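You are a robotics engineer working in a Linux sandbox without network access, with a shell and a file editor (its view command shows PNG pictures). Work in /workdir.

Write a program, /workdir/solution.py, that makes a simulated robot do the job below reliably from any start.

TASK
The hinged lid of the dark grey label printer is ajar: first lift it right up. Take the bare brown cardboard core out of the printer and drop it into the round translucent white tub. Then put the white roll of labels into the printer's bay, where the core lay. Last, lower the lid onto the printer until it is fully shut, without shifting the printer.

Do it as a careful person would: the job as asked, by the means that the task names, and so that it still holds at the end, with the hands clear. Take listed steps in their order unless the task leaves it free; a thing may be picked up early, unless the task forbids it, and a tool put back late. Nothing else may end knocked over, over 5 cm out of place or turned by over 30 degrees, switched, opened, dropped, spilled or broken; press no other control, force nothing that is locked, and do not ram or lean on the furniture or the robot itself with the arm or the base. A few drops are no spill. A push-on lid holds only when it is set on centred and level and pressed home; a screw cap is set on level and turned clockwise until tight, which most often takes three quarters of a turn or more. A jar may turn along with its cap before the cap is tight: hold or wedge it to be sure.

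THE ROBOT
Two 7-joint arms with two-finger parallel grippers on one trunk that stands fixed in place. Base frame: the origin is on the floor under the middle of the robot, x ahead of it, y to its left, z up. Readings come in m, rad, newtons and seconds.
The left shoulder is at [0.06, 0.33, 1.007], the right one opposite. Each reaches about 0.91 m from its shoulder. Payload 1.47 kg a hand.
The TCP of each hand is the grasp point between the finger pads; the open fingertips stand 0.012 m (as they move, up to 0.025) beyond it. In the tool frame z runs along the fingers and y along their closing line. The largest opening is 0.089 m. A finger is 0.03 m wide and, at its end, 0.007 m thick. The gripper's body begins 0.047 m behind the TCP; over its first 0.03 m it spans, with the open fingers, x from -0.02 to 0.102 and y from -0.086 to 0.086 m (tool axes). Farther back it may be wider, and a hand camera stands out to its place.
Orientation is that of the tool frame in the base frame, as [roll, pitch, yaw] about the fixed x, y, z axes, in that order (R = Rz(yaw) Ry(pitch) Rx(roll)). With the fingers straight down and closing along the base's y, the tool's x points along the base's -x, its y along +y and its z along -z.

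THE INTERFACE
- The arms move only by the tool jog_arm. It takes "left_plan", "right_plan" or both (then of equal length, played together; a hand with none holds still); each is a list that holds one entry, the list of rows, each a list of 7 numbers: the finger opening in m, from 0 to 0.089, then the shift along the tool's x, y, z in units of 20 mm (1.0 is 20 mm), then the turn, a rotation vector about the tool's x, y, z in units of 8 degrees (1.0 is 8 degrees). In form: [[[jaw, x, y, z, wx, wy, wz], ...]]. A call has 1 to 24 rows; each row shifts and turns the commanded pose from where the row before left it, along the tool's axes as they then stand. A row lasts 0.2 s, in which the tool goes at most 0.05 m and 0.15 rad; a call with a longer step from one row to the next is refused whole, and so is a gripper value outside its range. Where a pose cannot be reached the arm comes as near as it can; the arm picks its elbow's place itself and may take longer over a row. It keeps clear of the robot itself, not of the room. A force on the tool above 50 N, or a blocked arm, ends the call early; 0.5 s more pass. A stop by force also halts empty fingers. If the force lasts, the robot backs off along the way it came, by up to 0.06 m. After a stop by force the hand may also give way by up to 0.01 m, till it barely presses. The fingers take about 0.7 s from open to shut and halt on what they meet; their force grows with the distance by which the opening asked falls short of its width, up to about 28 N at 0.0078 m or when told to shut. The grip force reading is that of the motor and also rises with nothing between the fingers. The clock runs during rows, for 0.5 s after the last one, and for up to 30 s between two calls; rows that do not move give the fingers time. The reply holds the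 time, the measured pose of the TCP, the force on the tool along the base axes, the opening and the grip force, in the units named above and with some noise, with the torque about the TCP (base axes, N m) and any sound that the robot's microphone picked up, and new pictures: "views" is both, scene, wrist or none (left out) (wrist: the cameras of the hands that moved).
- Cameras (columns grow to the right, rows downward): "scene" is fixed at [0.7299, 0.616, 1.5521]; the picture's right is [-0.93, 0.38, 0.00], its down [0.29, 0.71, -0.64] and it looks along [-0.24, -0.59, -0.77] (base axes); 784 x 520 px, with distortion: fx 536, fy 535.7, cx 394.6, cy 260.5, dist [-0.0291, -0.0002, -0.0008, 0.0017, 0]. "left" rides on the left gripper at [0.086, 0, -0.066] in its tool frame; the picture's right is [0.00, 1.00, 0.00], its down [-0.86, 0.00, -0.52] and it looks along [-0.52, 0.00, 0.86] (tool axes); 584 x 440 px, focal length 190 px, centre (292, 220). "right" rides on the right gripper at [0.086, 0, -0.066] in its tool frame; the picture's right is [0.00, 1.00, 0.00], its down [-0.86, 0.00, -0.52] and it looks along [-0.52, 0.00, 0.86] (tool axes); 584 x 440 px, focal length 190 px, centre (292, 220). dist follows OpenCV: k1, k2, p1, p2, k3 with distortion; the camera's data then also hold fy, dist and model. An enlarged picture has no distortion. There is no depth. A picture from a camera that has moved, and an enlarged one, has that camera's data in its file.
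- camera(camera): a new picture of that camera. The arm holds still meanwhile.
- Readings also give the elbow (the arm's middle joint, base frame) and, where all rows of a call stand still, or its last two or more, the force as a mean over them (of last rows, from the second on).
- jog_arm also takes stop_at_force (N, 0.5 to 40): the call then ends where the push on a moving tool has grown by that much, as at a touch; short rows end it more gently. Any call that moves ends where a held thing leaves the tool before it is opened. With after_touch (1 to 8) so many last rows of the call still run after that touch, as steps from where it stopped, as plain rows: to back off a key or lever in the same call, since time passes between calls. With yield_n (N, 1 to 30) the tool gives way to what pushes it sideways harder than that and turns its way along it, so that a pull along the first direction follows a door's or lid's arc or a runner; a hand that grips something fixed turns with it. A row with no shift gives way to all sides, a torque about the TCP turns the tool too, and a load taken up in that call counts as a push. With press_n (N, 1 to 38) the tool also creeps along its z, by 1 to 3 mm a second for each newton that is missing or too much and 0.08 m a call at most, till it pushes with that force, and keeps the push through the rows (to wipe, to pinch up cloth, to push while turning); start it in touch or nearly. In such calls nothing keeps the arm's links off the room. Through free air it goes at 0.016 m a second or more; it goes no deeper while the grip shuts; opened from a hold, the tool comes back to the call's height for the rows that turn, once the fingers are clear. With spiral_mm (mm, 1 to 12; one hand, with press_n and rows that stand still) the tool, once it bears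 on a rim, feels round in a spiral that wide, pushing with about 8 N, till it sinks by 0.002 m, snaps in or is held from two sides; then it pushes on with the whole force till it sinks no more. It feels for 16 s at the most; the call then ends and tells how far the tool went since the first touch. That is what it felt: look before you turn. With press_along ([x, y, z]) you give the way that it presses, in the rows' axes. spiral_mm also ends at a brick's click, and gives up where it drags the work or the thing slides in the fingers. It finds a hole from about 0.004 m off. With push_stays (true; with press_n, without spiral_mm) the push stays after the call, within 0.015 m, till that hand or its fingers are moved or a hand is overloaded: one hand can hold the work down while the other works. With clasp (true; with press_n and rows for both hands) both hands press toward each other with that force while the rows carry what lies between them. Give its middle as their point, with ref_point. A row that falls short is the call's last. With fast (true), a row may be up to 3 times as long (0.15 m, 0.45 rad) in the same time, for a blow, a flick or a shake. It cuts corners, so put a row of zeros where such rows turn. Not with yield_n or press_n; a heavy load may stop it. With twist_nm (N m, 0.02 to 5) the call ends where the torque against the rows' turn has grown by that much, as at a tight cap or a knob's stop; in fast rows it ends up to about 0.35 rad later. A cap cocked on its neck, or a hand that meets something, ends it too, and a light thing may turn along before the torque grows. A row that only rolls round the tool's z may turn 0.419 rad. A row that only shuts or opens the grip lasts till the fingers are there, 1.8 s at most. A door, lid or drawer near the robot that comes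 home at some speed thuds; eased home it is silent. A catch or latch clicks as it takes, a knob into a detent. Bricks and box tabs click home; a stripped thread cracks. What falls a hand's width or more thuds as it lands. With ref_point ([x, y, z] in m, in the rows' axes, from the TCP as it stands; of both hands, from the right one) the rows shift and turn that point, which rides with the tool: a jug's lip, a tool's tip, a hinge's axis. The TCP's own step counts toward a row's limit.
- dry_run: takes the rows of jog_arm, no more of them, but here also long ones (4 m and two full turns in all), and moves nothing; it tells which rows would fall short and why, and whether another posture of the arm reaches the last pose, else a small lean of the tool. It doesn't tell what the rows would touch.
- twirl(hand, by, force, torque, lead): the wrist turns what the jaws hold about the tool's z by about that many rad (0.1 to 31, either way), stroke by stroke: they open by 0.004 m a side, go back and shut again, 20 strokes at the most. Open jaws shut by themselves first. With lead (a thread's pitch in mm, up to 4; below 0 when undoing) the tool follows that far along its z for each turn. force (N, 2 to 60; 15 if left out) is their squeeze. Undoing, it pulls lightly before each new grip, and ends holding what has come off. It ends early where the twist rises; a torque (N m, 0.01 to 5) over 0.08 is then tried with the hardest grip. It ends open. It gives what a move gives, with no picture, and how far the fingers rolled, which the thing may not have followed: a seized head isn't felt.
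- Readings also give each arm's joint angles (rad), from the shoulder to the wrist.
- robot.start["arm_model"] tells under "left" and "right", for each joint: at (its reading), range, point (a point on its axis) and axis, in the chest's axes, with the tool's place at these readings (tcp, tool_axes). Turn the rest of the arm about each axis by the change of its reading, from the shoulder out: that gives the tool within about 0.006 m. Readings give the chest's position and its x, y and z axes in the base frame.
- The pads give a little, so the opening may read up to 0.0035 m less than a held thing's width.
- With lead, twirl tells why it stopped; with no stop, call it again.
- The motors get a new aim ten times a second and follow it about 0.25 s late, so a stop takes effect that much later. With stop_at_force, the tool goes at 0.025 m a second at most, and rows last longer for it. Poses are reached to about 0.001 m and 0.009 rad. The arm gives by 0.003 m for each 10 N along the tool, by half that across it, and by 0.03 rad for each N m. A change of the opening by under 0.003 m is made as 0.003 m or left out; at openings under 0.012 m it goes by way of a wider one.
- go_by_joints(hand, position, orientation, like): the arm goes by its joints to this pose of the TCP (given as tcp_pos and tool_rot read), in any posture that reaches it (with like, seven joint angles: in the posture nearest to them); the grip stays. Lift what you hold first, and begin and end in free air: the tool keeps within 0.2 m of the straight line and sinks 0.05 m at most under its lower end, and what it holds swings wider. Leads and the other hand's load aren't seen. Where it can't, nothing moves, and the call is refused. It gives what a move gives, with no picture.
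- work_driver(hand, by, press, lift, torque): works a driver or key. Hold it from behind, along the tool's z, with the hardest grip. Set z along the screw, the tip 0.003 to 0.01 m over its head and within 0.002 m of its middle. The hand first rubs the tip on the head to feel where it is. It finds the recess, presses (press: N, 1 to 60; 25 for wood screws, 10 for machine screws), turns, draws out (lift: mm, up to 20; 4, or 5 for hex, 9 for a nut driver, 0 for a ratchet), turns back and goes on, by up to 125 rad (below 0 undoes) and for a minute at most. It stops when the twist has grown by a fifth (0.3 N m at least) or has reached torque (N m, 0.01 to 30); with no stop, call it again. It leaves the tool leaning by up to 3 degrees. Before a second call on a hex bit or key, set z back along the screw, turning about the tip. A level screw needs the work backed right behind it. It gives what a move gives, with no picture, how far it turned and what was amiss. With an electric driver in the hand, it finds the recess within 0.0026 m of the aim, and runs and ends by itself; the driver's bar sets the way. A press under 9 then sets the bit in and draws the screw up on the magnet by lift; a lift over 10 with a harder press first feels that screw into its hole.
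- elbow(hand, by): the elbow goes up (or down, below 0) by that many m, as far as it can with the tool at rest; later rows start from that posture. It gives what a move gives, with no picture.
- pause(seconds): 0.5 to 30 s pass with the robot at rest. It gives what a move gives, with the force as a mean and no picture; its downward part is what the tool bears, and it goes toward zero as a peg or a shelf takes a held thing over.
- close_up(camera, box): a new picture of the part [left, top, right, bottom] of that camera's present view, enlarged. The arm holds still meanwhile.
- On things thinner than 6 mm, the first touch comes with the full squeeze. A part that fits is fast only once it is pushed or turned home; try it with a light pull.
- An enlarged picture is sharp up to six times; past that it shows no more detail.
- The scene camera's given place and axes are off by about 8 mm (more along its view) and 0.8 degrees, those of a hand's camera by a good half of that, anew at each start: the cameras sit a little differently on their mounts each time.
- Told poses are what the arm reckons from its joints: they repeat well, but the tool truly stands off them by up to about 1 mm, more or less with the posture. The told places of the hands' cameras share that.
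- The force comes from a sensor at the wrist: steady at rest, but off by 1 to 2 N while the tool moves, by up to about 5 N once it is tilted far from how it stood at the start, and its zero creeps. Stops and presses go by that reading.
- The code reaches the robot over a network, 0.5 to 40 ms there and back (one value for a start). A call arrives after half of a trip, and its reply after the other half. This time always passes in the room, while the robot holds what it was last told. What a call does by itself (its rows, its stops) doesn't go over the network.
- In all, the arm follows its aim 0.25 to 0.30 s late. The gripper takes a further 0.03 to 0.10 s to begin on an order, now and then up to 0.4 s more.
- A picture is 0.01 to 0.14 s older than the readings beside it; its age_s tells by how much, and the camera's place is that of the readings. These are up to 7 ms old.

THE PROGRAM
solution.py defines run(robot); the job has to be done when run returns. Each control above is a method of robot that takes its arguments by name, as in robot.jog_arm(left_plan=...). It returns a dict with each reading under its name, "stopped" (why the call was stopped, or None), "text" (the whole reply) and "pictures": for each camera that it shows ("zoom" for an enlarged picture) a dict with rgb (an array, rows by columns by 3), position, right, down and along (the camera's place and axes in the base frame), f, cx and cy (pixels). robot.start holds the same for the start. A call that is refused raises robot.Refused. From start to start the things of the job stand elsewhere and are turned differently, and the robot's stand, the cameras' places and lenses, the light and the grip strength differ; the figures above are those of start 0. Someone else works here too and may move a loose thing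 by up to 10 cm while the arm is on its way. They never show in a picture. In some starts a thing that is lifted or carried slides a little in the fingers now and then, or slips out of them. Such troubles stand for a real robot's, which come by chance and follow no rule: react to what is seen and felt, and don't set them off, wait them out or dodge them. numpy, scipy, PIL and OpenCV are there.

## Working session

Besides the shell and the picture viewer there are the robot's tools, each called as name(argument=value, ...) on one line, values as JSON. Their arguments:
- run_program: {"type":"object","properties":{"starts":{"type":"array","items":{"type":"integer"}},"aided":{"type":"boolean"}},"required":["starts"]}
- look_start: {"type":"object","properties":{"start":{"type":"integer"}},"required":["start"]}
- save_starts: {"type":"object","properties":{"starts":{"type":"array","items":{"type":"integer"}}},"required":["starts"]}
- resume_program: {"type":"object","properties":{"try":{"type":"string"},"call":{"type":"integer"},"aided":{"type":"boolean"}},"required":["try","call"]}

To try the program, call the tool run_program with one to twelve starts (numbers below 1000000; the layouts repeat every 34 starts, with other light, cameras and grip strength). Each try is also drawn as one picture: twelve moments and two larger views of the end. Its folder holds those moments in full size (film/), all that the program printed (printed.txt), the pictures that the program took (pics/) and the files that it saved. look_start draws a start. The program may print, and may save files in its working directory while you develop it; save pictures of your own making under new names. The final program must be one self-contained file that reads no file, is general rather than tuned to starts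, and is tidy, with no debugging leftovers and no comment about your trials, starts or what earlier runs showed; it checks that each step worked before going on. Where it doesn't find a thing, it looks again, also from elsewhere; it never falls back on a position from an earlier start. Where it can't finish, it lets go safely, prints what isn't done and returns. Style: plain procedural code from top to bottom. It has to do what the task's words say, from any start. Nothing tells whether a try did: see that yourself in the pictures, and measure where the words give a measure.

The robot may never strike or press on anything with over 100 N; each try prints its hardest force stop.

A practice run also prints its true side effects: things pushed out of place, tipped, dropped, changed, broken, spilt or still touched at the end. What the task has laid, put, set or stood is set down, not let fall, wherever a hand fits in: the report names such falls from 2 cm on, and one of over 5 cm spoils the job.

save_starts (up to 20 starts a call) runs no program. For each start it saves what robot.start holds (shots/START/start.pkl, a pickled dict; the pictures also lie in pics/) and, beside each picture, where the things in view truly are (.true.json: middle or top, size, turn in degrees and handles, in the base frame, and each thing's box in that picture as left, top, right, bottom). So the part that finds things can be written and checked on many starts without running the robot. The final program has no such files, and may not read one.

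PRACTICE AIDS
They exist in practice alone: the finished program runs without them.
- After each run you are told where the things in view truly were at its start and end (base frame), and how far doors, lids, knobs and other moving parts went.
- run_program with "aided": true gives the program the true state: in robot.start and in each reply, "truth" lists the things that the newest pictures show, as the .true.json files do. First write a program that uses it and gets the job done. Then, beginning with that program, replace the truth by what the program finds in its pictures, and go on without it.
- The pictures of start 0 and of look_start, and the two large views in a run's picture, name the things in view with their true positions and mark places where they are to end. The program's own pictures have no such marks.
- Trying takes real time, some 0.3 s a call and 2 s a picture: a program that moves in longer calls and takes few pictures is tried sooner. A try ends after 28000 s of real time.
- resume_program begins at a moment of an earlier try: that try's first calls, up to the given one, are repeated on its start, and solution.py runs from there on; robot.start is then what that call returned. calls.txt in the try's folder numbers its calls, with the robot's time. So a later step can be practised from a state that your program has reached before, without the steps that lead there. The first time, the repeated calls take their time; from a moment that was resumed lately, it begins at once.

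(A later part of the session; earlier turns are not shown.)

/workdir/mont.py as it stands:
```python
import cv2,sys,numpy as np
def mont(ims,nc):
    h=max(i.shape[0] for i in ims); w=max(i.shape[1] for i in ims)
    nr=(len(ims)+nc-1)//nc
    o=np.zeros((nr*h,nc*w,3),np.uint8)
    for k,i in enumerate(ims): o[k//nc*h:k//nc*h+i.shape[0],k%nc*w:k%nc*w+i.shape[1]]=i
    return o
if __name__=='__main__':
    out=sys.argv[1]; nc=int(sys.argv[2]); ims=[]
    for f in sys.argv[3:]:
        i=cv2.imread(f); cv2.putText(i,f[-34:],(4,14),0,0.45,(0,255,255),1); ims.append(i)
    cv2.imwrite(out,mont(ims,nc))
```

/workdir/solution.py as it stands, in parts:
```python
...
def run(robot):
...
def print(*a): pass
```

run_program(starts=[3,5,7,8,10,12,16,19], aided=true)

```text
start 3: the program ran to its end; ended at 24 s after 25 calls; force stops 0; side effects: none; picture: runs/007_start3/film.png
truly, at the start (base frame, m): printer lid middle [0.616, -0.022, 0.848], turned to 24.6 degrees (shut 0.0, open 105.0); bare label core middle [0.611, -0.017, 0.777], turned -135.0 degrees; weighing tub middle [0.399, -0.066, 0.788], turned -83.0 degrees; thin used label roll middle [0.651, 0.296, 0.766], turned -7.0 degrees; printer's roll bay top [0.611, -0.017, 0.77], turned -135.0 degrees; print key middle [0.535, 0.016, 0.826], slid to -0.0 (shut 0.0, open 0.002); label printer middle [0.586, 0.008, 0.787], turned -135.0 degrees; label printer cord middle [0.726, -0.12, 0.764]; label printer plug middle [0.756, -0.26, 0.771], turned -135.0 degrees
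truly, at the end (base frame, m): printer lid middle [0.616, -0.022, 0.848], turned to 24.6 degrees (shut 0.0, open 105.0); bare label core middle [0.611, -0.017, 0.777], turned -135.0 degrees; weighing tub middle [0.399, -0.066, 0.788], turned -83.0 degrees; thin used label roll middle [0.651, 0.296, 0.766], turned -7.0 degrees; printer's roll bay top [0.611, -0.017, 0.77], turned -135.0 degrees; print key middle [0.535, 0.016, 0.826], slid to -0.0 (shut 0.0, open 0.002); label printer middle [0.586, 0.008, 0.787], turned -135.0 degrees; label printer cord middle [0.726, -0.12, 0.764]; label printer plug middle [0.756, -0.26, 0.771], turned -135.0 degrees
truly, parts that move: printer lid turns from 0 (shut) to 105 (open) degrees: 24.6 at the start, 24.6 to 24.6 on the way, 24.6 at the end; print key slides from 0 (shut) to 2 (open) mm: -0 at the start, -0 to -0 on the way, -0 at the end; tare key slides from 0 (shut) to 2 (open) mm: -0 at the start, -0 to -0 on the way, -0 at the end; on/off key slides from 0 (shut) to 2 (open) mm: -0 at the start, -0 to -0 on the way, -0 at the end

start 5: the program ran to its end; ended at 19 s after 23 calls; force stops 0; side effects: none; picture: runs/007_start5/film.png
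truly, at the start (base frame, m): printer lid middle [0.616, -0.022, 0.848], turned to 24.6 degrees (shut 0.0, open 105.0); bare label core middle [0.611, -0.017, 0.777], turned -135.0 degrees; weighing tub middle [0.622, -0.313, 0.788], turned 160.0 degrees; thin used label roll middle [0.733, 0.164, 0.766], turned -126.0 degrees; printer's roll bay top [0.611, -0.017, 0.77], turned -135.0 degrees; print key middle [0.535, 0.016, 0.826], slid to -0.0 (shut 0.0, open 0.002); label printer middle [0.586, 0.008, 0.787], turned -135.0 degrees
truly, at the end (base frame, m): printer lid middle [0.616, -0.022, 0.848], turned to 24.6 degrees (shut 0.0, open 105.0); bare label core middle [0.611, -0.017, 0.777], turned -135.0 degrees; weighing tub middle [0.622, -0.313, 0.788], turned 160.0 degrees; thin used label roll middle [0.733, 0.164, 0.766], turned -126.0 degrees; printer's roll bay top [0.611, -0.017, 0.77], turned -135.0 degrees; print key middle [0.535, 0.016, 0.826], slid to -0.0 (shut 0.0, open 0.002); label printer middle [0.586, 0.008, 0.787], turned -135.0 degrees; tare key middle [0.94, 0.171, 0.777], slid to -0.0 (shut 0.0, open 0.002); on/off key middle [0.966, 0.184, 0.777], slid to -0.0 (shut 0.0, open 0.002); label printer cord middle [0.726, -0.12, 0.764]; digital scale middle [1.015, 0.138, 0.769], turned -153.0 degrees; black wrapping sheet middle [0.888, -0.104, 0.755], its own corners [[0.911, 0.076, 0.761], [0.711, -0.116, 0.756], [0.873, -0.277, 0.753], [1.063, -0.09, 0.76]], 86% lying open
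truly, parts that move: printer lid turns from 0 (shut) to 105 (open) degrees: 24.6 at the start, 24.6 to 24.6 on the way, 24.6 at the end; print key slides from 0 (shut) to 2 (open) mm: -0 at the start, -0 to -0 on the way, -0 at the end; tare key slides from 0 (shut) to 2 (open) mm: -0 at the start, -0 to -0 on the way, -0 at the end; on/off key slides from 0 (shut) to 2 (open) mm: -0 at the start, -0 to -0 on the way, -0 at the end

start 7: the program ran to its end; ended at 26 s after 25 calls; force stops 0; side effects: none; picture: runs/007_start7/film.png
truly, at the start (base frame, m): printer lid middle [0.616, -0.022, 0.848], turned to 24.6 degrees (shut 0.0, open 105.0); bare label core middle [0.611, -0.017, 0.777], turned -135.0 degrees; weighing tub middle [0.39, -0.02, 0.788], turned -132.0 degrees; thin used label roll middle [0.723, 0.345, 0.766], turned 153.0 degrees; printer's roll bay top [0.611, -0.017, 0.77], turned -135.0 degrees; print key middle [0.535, 0.016, 0.826], slid to -0.0 (shut 0.0, open 0.002); label printer middle [0.586, 0.008, 0.787], turned -135.0 degrees
truly, at the end (base frame, m): printer lid middle [0.616, -0.022, 0.848], turned to 24.6 degrees (shut 0.0, open 105.0); bare label core middle [0.611, -0.017, 0.777], turned -135.0 degrees; weighing tub middle [0.39, -0.02, 0.788], turned -132.0 degrees; thin used label roll middle [0.723, 0.345, 0.766], turned 153.0 degrees; printer's roll bay top [0.611, -0.017, 0.77], turned -135.0 degrees; print key middle [0.535, 0.016, 0.826], slid to -0.0 (shut 0.0, open 0.002); label printer middle [0.586, 0.008, 0.787], turned -135.0 degrees; label printer cord middle [0.726, -0.12, 0.764]
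truly, parts that move: printer lid turns from 0 (shut) to 105 (open) degrees: 24.6 at the start, 24.6 to 24.6 on the way, 24.6 at the end; print key slides from 0 (shut) to 2 (open) mm: -0 at the start, -0 to -0 on the way, -0 at the end; tare key slides from 0 (shut) to 2 (open) mm: -0 at the start, -0 to -0 on the way, -0 at the end; on/off key slides from 0 (shut) to 2 (open) mm: -0 at the start, -0 to -0 on the way, -0 at the end; right box flap turns from 90 (shut) to -12 (open) degrees: -12 at the start, -12 to -12 on the way, -12 at the end

start 8: the program ran to its end; ended at 24 s after 25 calls; force stops 0; side effects: none; picture: runs/007_start8/film.png
truly, at the start (base frame, m): printer lid middle [0.687, -0.022, 0.848], turned to 24.6 degrees (shut 0.0, open 105.0); bare label core middle [0.682, -0.017, 0.777], turned -135.0 degrees; weighing tub middle [0.473, -0.083, 0.788], turned 169.0 degrees; thin used label roll middle [0.645, 0.157, 0.766], turned -61.0 degrees; printer's roll bay top [0.682, -0.017, 0.77], turned -135.0 degrees; print key middle [0.606, 0.016, 0.826], slid to -0.0 (shut 0.0, open 0.002); label printer middle [0.657, 0.008, 0.787], turned -135.0 degrees
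truly, at the end (base frame, m): printer lid middle [0.687, -0.022, 0.848], turned to 24.6 degrees (shut 0.0, open 105.0); bare label core middle [0.682, -0.017, 0.777], turned -135.0 degrees; weighing tub middle [0.473, -0.083, 0.788], turned 169.0 degrees; thin used label roll middle [0.645, 0.157, 0.766], turned -61.0 degrees; printer's roll bay top [0.682, -0.017, 0.77], turned -135.0 degrees; print key middle [0.606, 0.016, 0.826], slid to -0.0 (shut 0.0, open 0.002); label printer middle [0.657, 0.008, 0.787], turned -135.0 degrees; label printer cord middle [0.797, -0.12, 0.764]; label printer plug middle [0.826, -0.26, 0.771], turned -135.0 degrees
truly, parts that move: printer lid turns from 0 (shut) to 105 (open) degrees: 24.6 at the start, 24.6 to 24.6 on the way, 24.6 at the end; print key slides from 0 (shut) to 2 (open) mm: -0 at the start, -0 to -0 on the way, -0 at the end; tare key slides from 0 (shut) to 2 (open) mm: -0 at the start, -0 to -0 on the way, -0 at the end; on/off key slides from 0 (shut) to 2 (open) mm: -0 at the start, -0 to -0 on the way, -0 at the end

start 10: the program ran to its end; ended at 24 s after 25 calls; force stops 0; side effects: none; picture: runs/007_start10/film.png
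truly, at the start (base frame, m): printer lid middle [0.652, 0.013, 0.848], turned to 24.6 degrees (shut 0.0, open 105.0); bare label core middle [0.646, 0.019, 0.777], turned -135.0 degrees; weighing tub middle [0.561, -0.152, 0.788], turned -45.0 degrees; thin used label roll middle [0.674, 0.326, 0.766], turned 125.0 degrees; printer's roll bay top [0.646, 0.019, 0.77], turned -135.0 degrees; print key middle [0.571, 0.052, 0.826], slid to -0.0 (shut 0.0, open 0.002); label printer middle [0.622, 0.043, 0.787], turned -135.0 degrees
truly, at the end (base frame, m): printer lid middle [0.652, 0.013, 0.848], turned to 24.6 degrees (shut 0.0, open 105.0); bare label core middle [0.646, 0.019, 0.777], turned -135.0 degrees; weighing tub middle [0.561, -0.152, 0.788], turned -45.0 degrees; thin used label roll middle [0.674, 0.326, 0.766], turned 125.0 degrees; printer's roll bay top [0.646, 0.019, 0.77], turned -135.0 degrees; print key middle [0.571, 0.052, 0.826], slid to -0.0 (shut 0.0, open 0.002); label printer middle [0.622, 0.043, 0.787], turned -135.0 degrees; label printer cord middle [0.761, -0.085, 0.764]; label printer plug middle [0.791, -0.225, 0.771], turned -135.0 degrees; black wrapping sheet middle [0.923, -0.069, 0.755], its own corners [[0.946, 0.111, 0.761], [0.747, -0.08, 0.756], [0.908, -0.242, 0.753], [1.098, -0.054, 0.76]], 86% lying open
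truly, parts that move: printer lid turns from 0 (shut) to 105 (open) degrees: 24.6 at the start, 24.6 to 24.6 on the way, 24.6 at the end; print key slides from 0 (shut) to 2 (open) mm: -0 at the start, -0 to -0 on the way, -0 at the end; tare key slides from 0 (shut) to 2 (open) mm: -0 at the start, -0 to -0 on the way, -0 at the end; on/off key slides from 0 (shut) to 2 (open) mm: -0 at the start, -0 to -0 on the way, -0 at the end

start 12: the program ran to its end; ended at 22 s after 25 calls; force stops 0; side effects: none; picture: runs/007_start12/film.png
truly, at the start (base frame, m): printer lid middle [0.652, 0.013, 0.848], turned to 24.6 degrees (shut 0.0, open 105.0); bare label core middle [0.646, 0.019, 0.777], turned -135.0 degrees; weighing tub middle [0.533, -0.078, 0.788], turned 35.0 degrees; thin used label roll middle [0.776, 0.117, 0.766], turned -104.0 degrees; printer's roll bay top [0.646, 0.019, 0.77], turned -135.0 degrees; print key middle [0.571, 0.052, 0.826], slid to -0.0 (shut 0.0, open 0.002); label printer middle [0.622, 0.043, 0.787], turned -135.0 degrees
truly, at the end (base frame, m): printer lid middle [0.652, 0.013, 0.848], turned to 24.6 degrees (shut 0.0, open 105.0); bare label core middle [0.646, 0.019, 0.777], turned -135.0 degrees; weighing tub middle [0.533, -0.078, 0.788], turned 35.0 degrees; thin used label roll middle [0.776, 0.117, 0.766], turned -104.0 degrees; printer's roll bay top [0.646, 0.019, 0.77], turned -135.0 degrees; print key middle [0.571, 0.052, 0.826], slid to -0.0 (shut 0.0, open 0.002); label printer middle [0.622, 0.043, 0.787], turned -135.0 degrees; label printer cord middle [0.761, -0.085, 0.764]; label printer plug middle [0.791, -0.225, 0.771], turned -135.0 degrees
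truly, parts that move: printer lid turns from 0 (shut) to 105 (open) degrees: 24.6 at the start, 24.6 to 24.6 on the way, 24.6 at the end; print key slides from 0 (shut) to 2 (open) mm: -0 at the start, -0 to -0 on the way, -0 at the end; tare key slides from 0 (shut) to 2 (open) mm: -0 at the start, -0 to -0 on the way, -0 at the end; on/off key slides from 0 (shut) to 2 (open) mm: -0 at the start, -0 to -0 on the way, -0 at the end

start 16: the program ran to its end; ended at 25 s after 25 calls; force stops 0; side effects: none; picture: runs/007_start16/film.png
truly, at the start (base frame, m): printer lid middle [0.723, 0.013, 0.848], turned to 24.6 degrees (shut 0.0, open 105.0); bare label core middle [0.717, 0.019, 0.777], turned -135.0 degrees; weighing tub middle [0.547, -0.016, 0.788], turned 142.0 degrees; thin used label roll middle [0.73, 0.309, 0.766], turned 122.0 degrees; print key middle [0.641, 0.052, 0.826], slid to -0.0 (shut 0.0, open 0.002); label printer middle [0.692, 0.043, 0.787], turned -135.0 degrees
truly, at the end (base frame, m): printer lid middle [0.723, 0.013, 0.848], turned to 24.6 degrees (shut 0.0, open 105.0); bare label core middle [0.717, 0.019, 0.777], turned -135.0 degrees; weighing tub middle [0.547, -0.016, 0.788], turned 142.0 degrees; thin used label roll middle [0.73, 0.309, 0.766], turned 122.0 degrees; printer's roll bay top [0.717, 0.019, 0.77], turned -135.0 degrees; print key middle [0.641, 0.052, 0.826], slid to -0.0 (shut 0.0, open 0.002); label printer middle [0.692, 0.043, 0.787], turned -135.0 degrees; label printer cord middle [0.832, -0.085, 0.764]; label printer plug middle [0.862, -0.225, 0.771], turned -135.0 degrees
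truly, parts that move: printer lid turns from 0 (shut) to 105 (open) degrees: 24.6 at the start, 24.6 to 24.6 on the way, 24.6 at the end; print key slides from 0 (shut) to 2 (open) mm: -0 at the start, -0 to -0 on the way, -0 at the end; tare key slides from 0 (shut) to 2 (open) mm: -0 at the start, -0 to -0 on the way, -0 at the end; on/off key slides from 0 (shut) to 2 (open) mm: -0 at the start, -0 to -0 on the way, -0 at the end

start 19: the program ran to its end; ended at 21 s after 25 calls; force stops 0; side effects: none; picture: runs/007_start19/film.png
truly, at the start (base frame, m): printer lid middle [0.687, 0.048, 0.848], turned to 24.6 degrees (shut 0.0, open 105.0); bare label core middle [0.682, 0.054, 0.777], turned -135.0 degrees; weighing tub middle [0.5, -0.006, 0.788], turned -114.0 degrees; thin used label roll middle [0.725, 0.188, 0.766], turned -76.0 degrees; printer's roll bay top [0.682, 0.054, 0.77], turned -135.0 degrees; print key middle [0.606, 0.087, 0.826], slid to -0.0 (shut 0.0, open 0.002); label printer middle [0.657, 0.079, 0.787], turned -135.0 degrees
truly, at the end (base frame, m): printer lid middle [0.687, 0.048, 0.848], turned to 24.6 degrees (shut 0.0, open 105.0); bare label core middle [0.682, 0.054, 0.777], turned -135.0 degrees; weighing tub middle [0.5, -0.006, 0.788], turned -114.0 degrees; thin used label roll middle [0.725, 0.188, 0.766], turned -76.0 degrees; printer's roll bay top [0.682, 0.054, 0.77], turned -135.0 degrees; print key middle [0.606, 0.087, 0.826], slid to -0.0 (shut 0.0, open 0.002); label printer middle [0.657, 0.079, 0.787], turned -135.0 degrees; label printer cord middle [0.797, -0.049, 0.764]; label printer plug middle [0.826, -0.19, 0.771], turned -135.0 degrees
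truly, parts that move: printer lid turns from 0 (shut) to 105 (open) degrees: 24.6 at the start, 24.6 to 24.6 on the way, 24.6 at the end; print key slides from 0 (shut) to 2 (open) mm: -0 at the start, -0 to -0 on the way, -0 at the end; tare key slides from 0 (shut) to 2 (open) mm: -0 at the start, -0 to -0 on the way, -0 at the end; on/off key slides from 0 (shut) to 2 (open) mm: -0 at the start, -0 to -0 on the way, -0 at the end
```

```bash
cd /workdir; cat > vis0.py <<'E'
import pickle,glob
import numpy as np, cv2
from scipy.ndimage import map_coordinates, gaussian_filter
from scipy.optimize import least_squares
from scipy.spatial.transform import Rotation
from mont import mont
np.set_printoptions(precision=2,suppress=True,linewidth=170)
UP=np.array([0,0,1.])
def unit(v): return np.asarray(v,float)/np.linalg.norm(v)
def pose(position=(0,0,0),turn=(0,0,0)):
    T=np.eye(4); T[:3,:3]=Rotation.from_rotvec(turn).as_matrix(); T[:3,3]=position; return T
def frame(position,y,z):
    z=unit(z); y=unit(y-z*np.dot(y,z)); T=pose(position); T[:3,:3]=np.column_stack([np.cross(y,z),y,z]); return T
def apply(T,P): return np.asarray(P)@T[:3,:3].T+T[:3,3]
inv=np.linalg.inv
MOUNT=frame([0.0865,0,-0.066],[-0.856,0,-0.517],[-0.517,0,0.856])
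def view_of(pic,tcp=None,mount=MOUNT):
    cam=frame(pic['position'],pic['down'],pic['along']); tool=None
    if tcp is not None:
        tool=cam@inv(MOUNT); tool[:3,3]=tcp; cam=tool@mount
    return dict(pic,pose=cam,tool=tool)
def project(view,P):
    q=apply(inv(view['pose']),P); xy=q[...,:2]/np.maximum(q[...,2:],1e-3)
    k=view['dist'][0] if 'dist' in view else 0
    xy=xy*(1+k*np.minimum((xy**2).sum(-1,keepdims=True),2))
    return xy*view['f']+[view['cx']-.5,view['cy']-.5]
def sample(img,px): return map_coordinates(img,[px[...,1],px[...,0]],order=1,mode='nearest')
def outline(view,P,count=60):
    px=project(view,P); idx=cv2.convexHull(px.astype('f4'),returnPoints=False)[:,0]; idx=np.r_[idx,idx[0]]
    d=np.diff(px[idx],axis=0); L=np.linalg.norm(d,axis=1)+1e-9; run=np.r_[0,np.cumsum(L)]
    at=(np.arange(count)+.5)/count*run[-1]; k=np.searchsorted(run,at)-1
    t=((at-run[k])/L[k])[:,None]
    return P[idx[k]]*(1-t)+P[idx[k+1]]*t, (d[:,::-1]*[1,-1]/L[:,None])[k]
def edges(view,ch,P,n,reach):
    px=project(view,P); scale=view['f']/np.mean(apply(inv(view['pose']),P)[:,2])
    r=max(2.5,reach*scale); t=np.arange(-r-1,r+1.01,.25)
    prof=sample(view[ch],px[:,None]+n[:,None]*t[:,None])
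    g=prof[:,:-8]-prof[:,8:]; t=t[4:-4]
    k=np.argmax(g*(1-.5*(t/r)**2),1)
    return px+n*t[k,None], g[np.arange(len(k)),k], scale
def fit(views,parts,T,spread,reaches=(.006,.003,.0015,.001),keep=None,dbg=None):
    spread=np.array(spread,float); x=np.zeros(6)
    moved=lambda x: pose(T[:3,3]+x[:3]*spread[:3],x[3:]*spread[3:])@pose(-T[:3,3])
    for reach in reaches:
        M=moved(x); found=[]
        for v in views:
            for ch,V in parts:
                P,n=outline(v,apply(M@T,V))
                if keep: k=keep(apply(inv(M@T),P)); P,n=P[k],n[k]
                e,g,s=edges(v,ch,P,n,reach)
                found.append((v,apply(inv(M),P),n,e,np.clip(g/0.08,0,1),s))
        def res(x):
            M=moved(x)
            return np.concatenate([w*((project(v,apply(M,P))-e)*n).sum(1)/s/(reach/3) for v,P,n,e,w,s in found]+[x*.3])
        x=least_squares(res,x,loss='cauchy').x
    M=moved(x)
    off=np.concatenate([((project(v,apply(M,P))-e)*n).sum(1)/s for v,P,n,e,w,s in found]); W=np.concatenate([f[4] for f in found])
    if dbg is not None: dbg.update(off=off,w=W,found=found,P=apply(inv(T),np.vstack([f[1] for f in found])))
    return M@T, np.mean(W*(np.abs(off)<0.001))
def slab(x,y,z,r=0):
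    "box with the corners round z rounded"
    a=np.radians(np.arange(0,91,30)); pts=[]
    for X,sx in((x[0],-1),(x[1],1)):
        for Y,sy in((y[0],-1),(y[1],1)):
            for Z in z: pts+=[[X+sx*r*(np.cos(t)-1),Y+sy*r*(np.sin(t)-1),Z] for t in a]
    return np.array(pts)
def draw(view,parts,T,k=1,im=None):
    im=np.ascontiguousarray(view['rgb'][...,::-1]) if im is None else im
    if k!=1: im=cv2.resize(im,None,fx=k,fy=k,interpolation=cv2.INTER_CUBIC)
    for ch,V in parts:
        P,n=outline(view,apply(T,V),80)
        for p in (project(view,P)+.5)*k-.5: cv2.circle(im,(int(round(p[0])),int(round(p[1]))),0 if k==1 else 1,(0,0,255),-1)
    return im
def load(d,n): return pickle.load(open(f'{d}/{n}.pkl','rb'))
RUNS=['runs/006_start1']+sorted(glob.glob('runs/007_*'))
def fingers(w,hw=.015,th=.0065,tip=.012,r=.004,gap=0):
    V=slab((-hw,hw),(-.03,tip),(w/2+gap,w/2+th),r)[:,[0,2,1]]
    return [('dark',V),('dark',V*[1,-1,1])]
def calib(d,h,dbg=None,**kw):
    D=[load(d,f'f{h[0]}{i}') for i in range(4)]
    rgb=np.max([x['pic']['rgb'] for x in D],0)
    v=dict(D[0]['pic'],rgb=rgb,pose=MOUNT,dark=-gaussian_filter(rgb.mean(2)/255,.7))
    parts=fingers(D[0]['read'][h+'_gripper_width'],**kw)
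    T,q=fit([v],parts,np.eye(4),[.003]*3+[.004]*3,(.008,.005,.003,.0015,.001,.001),keep=lambda P:P[:,2]>-.010+P[:,0]*.6,dbg=dbg)
    return inv(T)@MOUNT,q,v,parts,T
E
cat > t2.py <<'E'
from vis0 import *
ims=[]
for kw in [{},dict(hw=.016),dict(hw=.016,th=.006)]:
  X=[]
  for d in RUNS:
    for h in('left','right'):
        dbg={}; m,q,v,parts,T=calib(d,h,dbg,**kw)
        X.append([*(m[:3,3]-MOUNT[:3,3])*1000,*np.degrees(Rotation.from_matrix(inv(T)[:3,:3]).as_rotvec()),q,dbg['off'].std()*1000])
        if len(ims)<2: ims.append(draw(v,parts,T,3)[400:1150,100:1700])
  X=np.array(X)
  if not kw: print(X)
  print(kw,X.mean(0),X.std(0))
cv2.imwrite('v/a.png',mont(ims[:1],1))
# pixel convention
d=RUNS[1]; z=load(d,'c1')['pic']
import json
f=sorted(glob.glob(d+'/pics/*left.png'))[2]; full=cv2.imread(f,0).astype('f4'); j=json.load(open(f[:-3]+'json')); print(j['position'],z['position'])
k=j['f']/z['f']
M=np.array([[k,0,j['cx']-.5-k*(z['cx']-.5)],[0,k,j['cy']-.5-k*(z['cy']-.5)]],'f4')
zz=cv2.cvtColor(z['rgb'],cv2.COLOR_RGB2GRAY).astype('f4')
c,M2=cv2.findTransformECC(cv2.GaussianBlur(zz,(0,0),2),full,M.copy(),cv2.MOTION_AFFINE,(3,100,1e-6),None,1); print(c,(M2-M)@[292,220,1],(M2-M)*100)
E
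python3 t2.py
```

```text
[[ 1.58 -3.35 -0.16 -0.06 -0.74 -0.42  1.    0.23]
 [-0.3   2.64 11.35  0.17 -2.01 -0.16  1.    0.23]
 [ 1.87  2.77 -5.28  0.26 -1.59 -0.17  1.    0.22]
 [-2.5  -1.52  6.8   0.39 -2.17 -0.27  1.    0.24]
 [ 3.87 -5.42 -6.23 -0.06 -0.97 -0.51  1.    0.27]
 [ 2.93  3.2  -4.57 -0.04 -1.21  0.08  1.    0.25]
 [ 4.72 -3.1   4.28 -0.4  -2.31  0.44  1.    0.24]
 [ 0.95 -3.64 -7.06  0.03 -0.89  0.38  1.    0.24]
 [ 2.01  0.45  2.58 -0.15 -2.45 -0.06  1.    0.22]
 [ 0.12 -1.48  8.44 -0.08 -1.89  0.36  1.    0.25]
 [-0.22  0.07  1.19 -0.08 -1.41  0.08  1.    0.23]
 [-6.07 -2.37  5.78  0.   -0.47  0.07  1.    0.21]
 [ 1.48  3.3   5.85 -0.14 -1.49 -0.13  1.    0.25]
 [ 0.97  2.03  0.82  0.37 -1.55 -0.37  1.    0.21]
 [-2.96  1.42 -4.91  0.28 -0.61 -0.36  1.    0.2 ]
 [-1.71  1.21 11.11 -0.05 -1.27  0.04  1.    0.21]
 [ 0.89 -4.26  2.25  0.36 -2.2   0.03  1.    0.22]
 [-0.31  3.2   5.67 -0.04 -2.29  0.1   1.    0.24]]
{} [ 0.41 -0.27  2.11  0.04 -1.53 -0.05  1.    0.23] [2.5  2.83 5.69 0.21 0.61 0.27 0.   0.02]
{'hw': 0.016} [-1.75 -0.53 -1.13  0.1   0.79 -0.29  0.98  0.21] [3.22 3.42 5.49 0.35 0.49 1.12 0.07 0.07]
{'hw': 0.016, 'th': 0.006} [-1.31 -0.68 -0.32  0.07  0.27 -0.35  0.98  0.17] [3.16 3.72 5.37 0.26 0.34 1.26 0.07 0.08]
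[0.5474, 0.1148, 0.9949] [0.55 0.11 0.99]
0.9895668152613847 [-0.04 -0.04] [[ -0.01   0.01  -2.94]
 [ -0.03   0.1  -17.6 ]]
```

View /workdir/v/a.png

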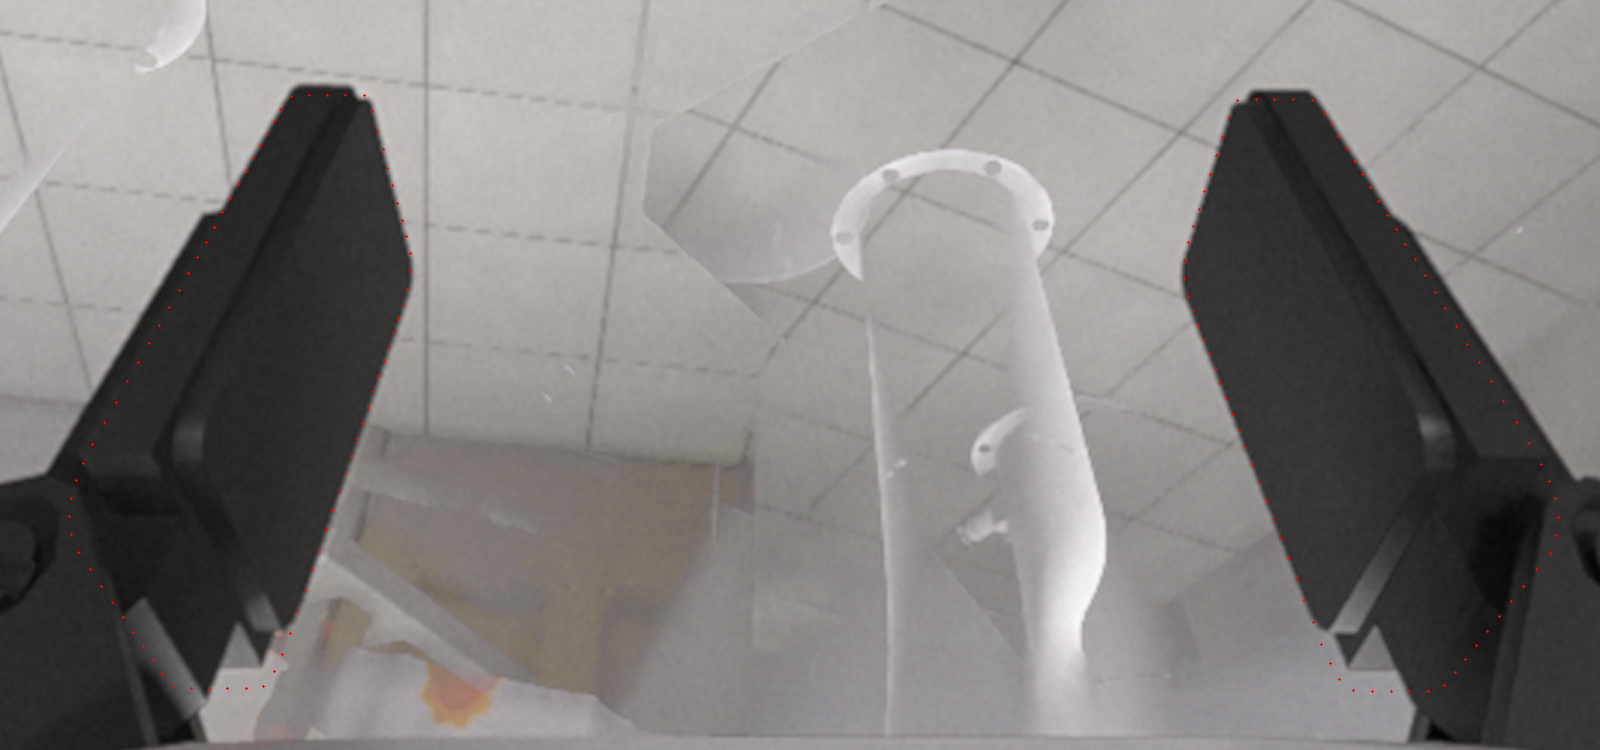

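```bash
cd /workdir; python3 - <<'E'
s=open('vis0.py').read()
a=s.index('def fingers'); b=s.index('def calib')
s=s[:a]+'''def fingers(w,hw=.016,th=.006,tip=.012,r=.005,ins=.001,pad=.002,gap=0):
    w=w/2+gap
    V=np.vstack([slab((-hw,hw),(-.03,tip),(w+pad,w+th),r),slab((-hw+ins,hw-ins),(-.03,tip-ins),(w,w+pad),r-ins)])[:,[0,2,1]]
    return [('dark',V),('dark',V*[1,-1,1])]
'''+s[b:]
s+='''
U=unit([1,1,0]); Vv=np.cross(UP,U)
def true_seat(T):
    c=np.array(T['bare label core']['centre']); ref=np.array([0.6817,0.0539,0.75]); d=c-ref
    return ref+U*np.round(d@U/.05)*.05+Vv*np.round(d@Vv/.05)*.05
def tr(d): return {t['name']:t for t in load(d,'start')['truth']}
def ray(view,px):
    xy=(np.asarray(px,float)-[view['cx']-.5,view['cy']-.5])/view['f']
    return unit(view['pose'][:3,:3]@[*xy,1])
'''
open('vis0.py','w').write(s)
E
cat > t2.py <<'E'
from vis0 import *
def keypx(v):
    im=cv2.GaussianBlur(v['rgb'].astype('f4'),(0,0),0.7); r,g,b=im.transpose(2,0,1)
    G=g-(r+b)/2; m=G>0.4*np.percentile(G,99.9)
    n,l,s,c=cv2.connectedComponentsWithStats(m.astype('uint8')); k=1+np.argmax(s[1:,4]); return c[k],s[k,4]
for kw in [{},dict(pad=.0015),dict(pad=.0015,th=.0065),dict(pad=.0015,r=.004)]:
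  X=[]
  for d in RUNS:
        dbg={}; m,q,v,parts,T=calib(d,'left',dbg,**kw)
        if d==RUNS[0] and not kw: cv2.imwrite('v/a.png',draw(v,parts,T,3)[400:1150,100:1700])
        A=0;b=0
        for n in('c0','c1'):
            D=load(d,n); w=view_of(D['pic'],D['read']['left_tcp_pos'],m); px,area=keypx(w); r=ray(w,px); Q=np.eye(3)-np.outer(r,r); A=A+Q; b=b+Q@w['pose'][:3,3]
        K=np.linalg.solve(A,b); P=K-true_seat(tr(d))
        Kt=true_seat(tr(d))-U*.030+Vv*.077+UP*.077; z=apply(inv(w['pose']),Kt)[2]
        X.append([*apply(inv(MOUNT),m[:3,3])*1000,*np.degrees(Rotation.from_matrix(inv(T)[:3,:3]).as_rotvec()),dbg['off'].std()*1000,P@U*1000,P@Vv*1000,P[2]*1000,np.linalg.norm(Q@(K-w['pose'][:3,3]))*1000,np.sqrt(area/np.pi)*z/w['f']*1000])
  X=np.array(X)
  if not kw: print(X)
  print(kw);print(X.mean(0));print(X.std(0))
E
python3 t2.py
```

```text
[[ -3.56  -0.37  -2.14  -0.1   -0.44  -0.49   0.11 -29.82  74.43  76.9    0.24   9.06]
 [  2.29   2.88  -6.93   0.13  -0.71  -0.36   0.12 -29.66  74.57  75.78   0.2    9.12]
 [ -4.92   1.09  -8.62   0.07  -0.5   -0.37   0.12 -29.64  75.25  77.01   0.18   9.08]
 [ -2.83  -3.96  -0.69  -0.36  -1.05   0.57   0.12 -29.59  74.79  76.38   0.32   9.02]
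 [  0.16  -1.62  -0.2   -0.23  -1.69  -0.17   0.11 -30.76  74.54  76.     0.19   9.13]
 [  0.08   0.79  -0.12  -0.11  -0.81   0.1    0.12 -31.72  73.24  74.08   0.19   9.03]
 [  2.9   -2.69   2.62  -0.2   -0.69  -0.3    0.11 -30.49  74.91  76.33   0.09   9.1 ]
 [  0.87   5.44  -3.68   0.15  -0.51  -0.57   0.09 -29.35  74.47  77.09   0.27   9.17]
 [-11.77  -6.11  -5.34   0.91  -0.41  -5.35   0.45 -35.89  78.34  77.71   4.53   9.37]]
{}
[ -1.87  -0.5   -2.79   0.03  -0.76  -0.77   0.15 -30.77  74.95  76.37   0.69   9.12]
[4.3  3.34 3.44 0.35 0.38 1.65 0.11 1.94 1.31 0.99 1.36 0.1 ]
{'pad': 0.0015}
[ -1.75  -0.54  -2.77   0.06  -0.77  -0.73   0.15 -30.75  75.    76.43   0.66   9.12]
[4.16 3.44 3.48 0.37 0.44 1.6  0.1  1.91 1.44 1.08 1.31 0.11]
{'pad': 0.0015, 'th': 0.0065}
[ -1.84   0.58  -3.44   0.02  -0.05  -0.76   0.14 -30.76  76.77  76.65   0.58   9.2 ]
[4.23 3.5  3.32 0.36 0.2  1.59 0.11 1.87 0.93 0.91 1.34 0.09]
{'pad': 0.0015, 'r': 0.004}
[ -1.78  -0.79  -2.6    0.04  -0.81  -0.74   0.17 -30.73  74.94  76.12   0.67   9.11]
[4.06 3.51 3.52 0.41 0.51 1.53 0.11 1.85 1.52 1.06 1.26 0.11]
```

```bash
cd /workdir; cat > t3.py <<'E'
from vis0 import *
ims=[]
for d in ['runs/007_start19','runs/007_start10']:
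    m,q,v,parts,T=calib(d,'left',pad=.0015,th=.0065); ims.append(draw(v,parts,T,im=draw(v,parts,np.eye(4))))
    for n in('c0','c1'): ims.append(load(d,n)['pic']['rgb'][...,::-1])
cv2.imwrite('v/a.png',mont(ims,3))
E
python3 t3.py
```

```text
(no output)
```

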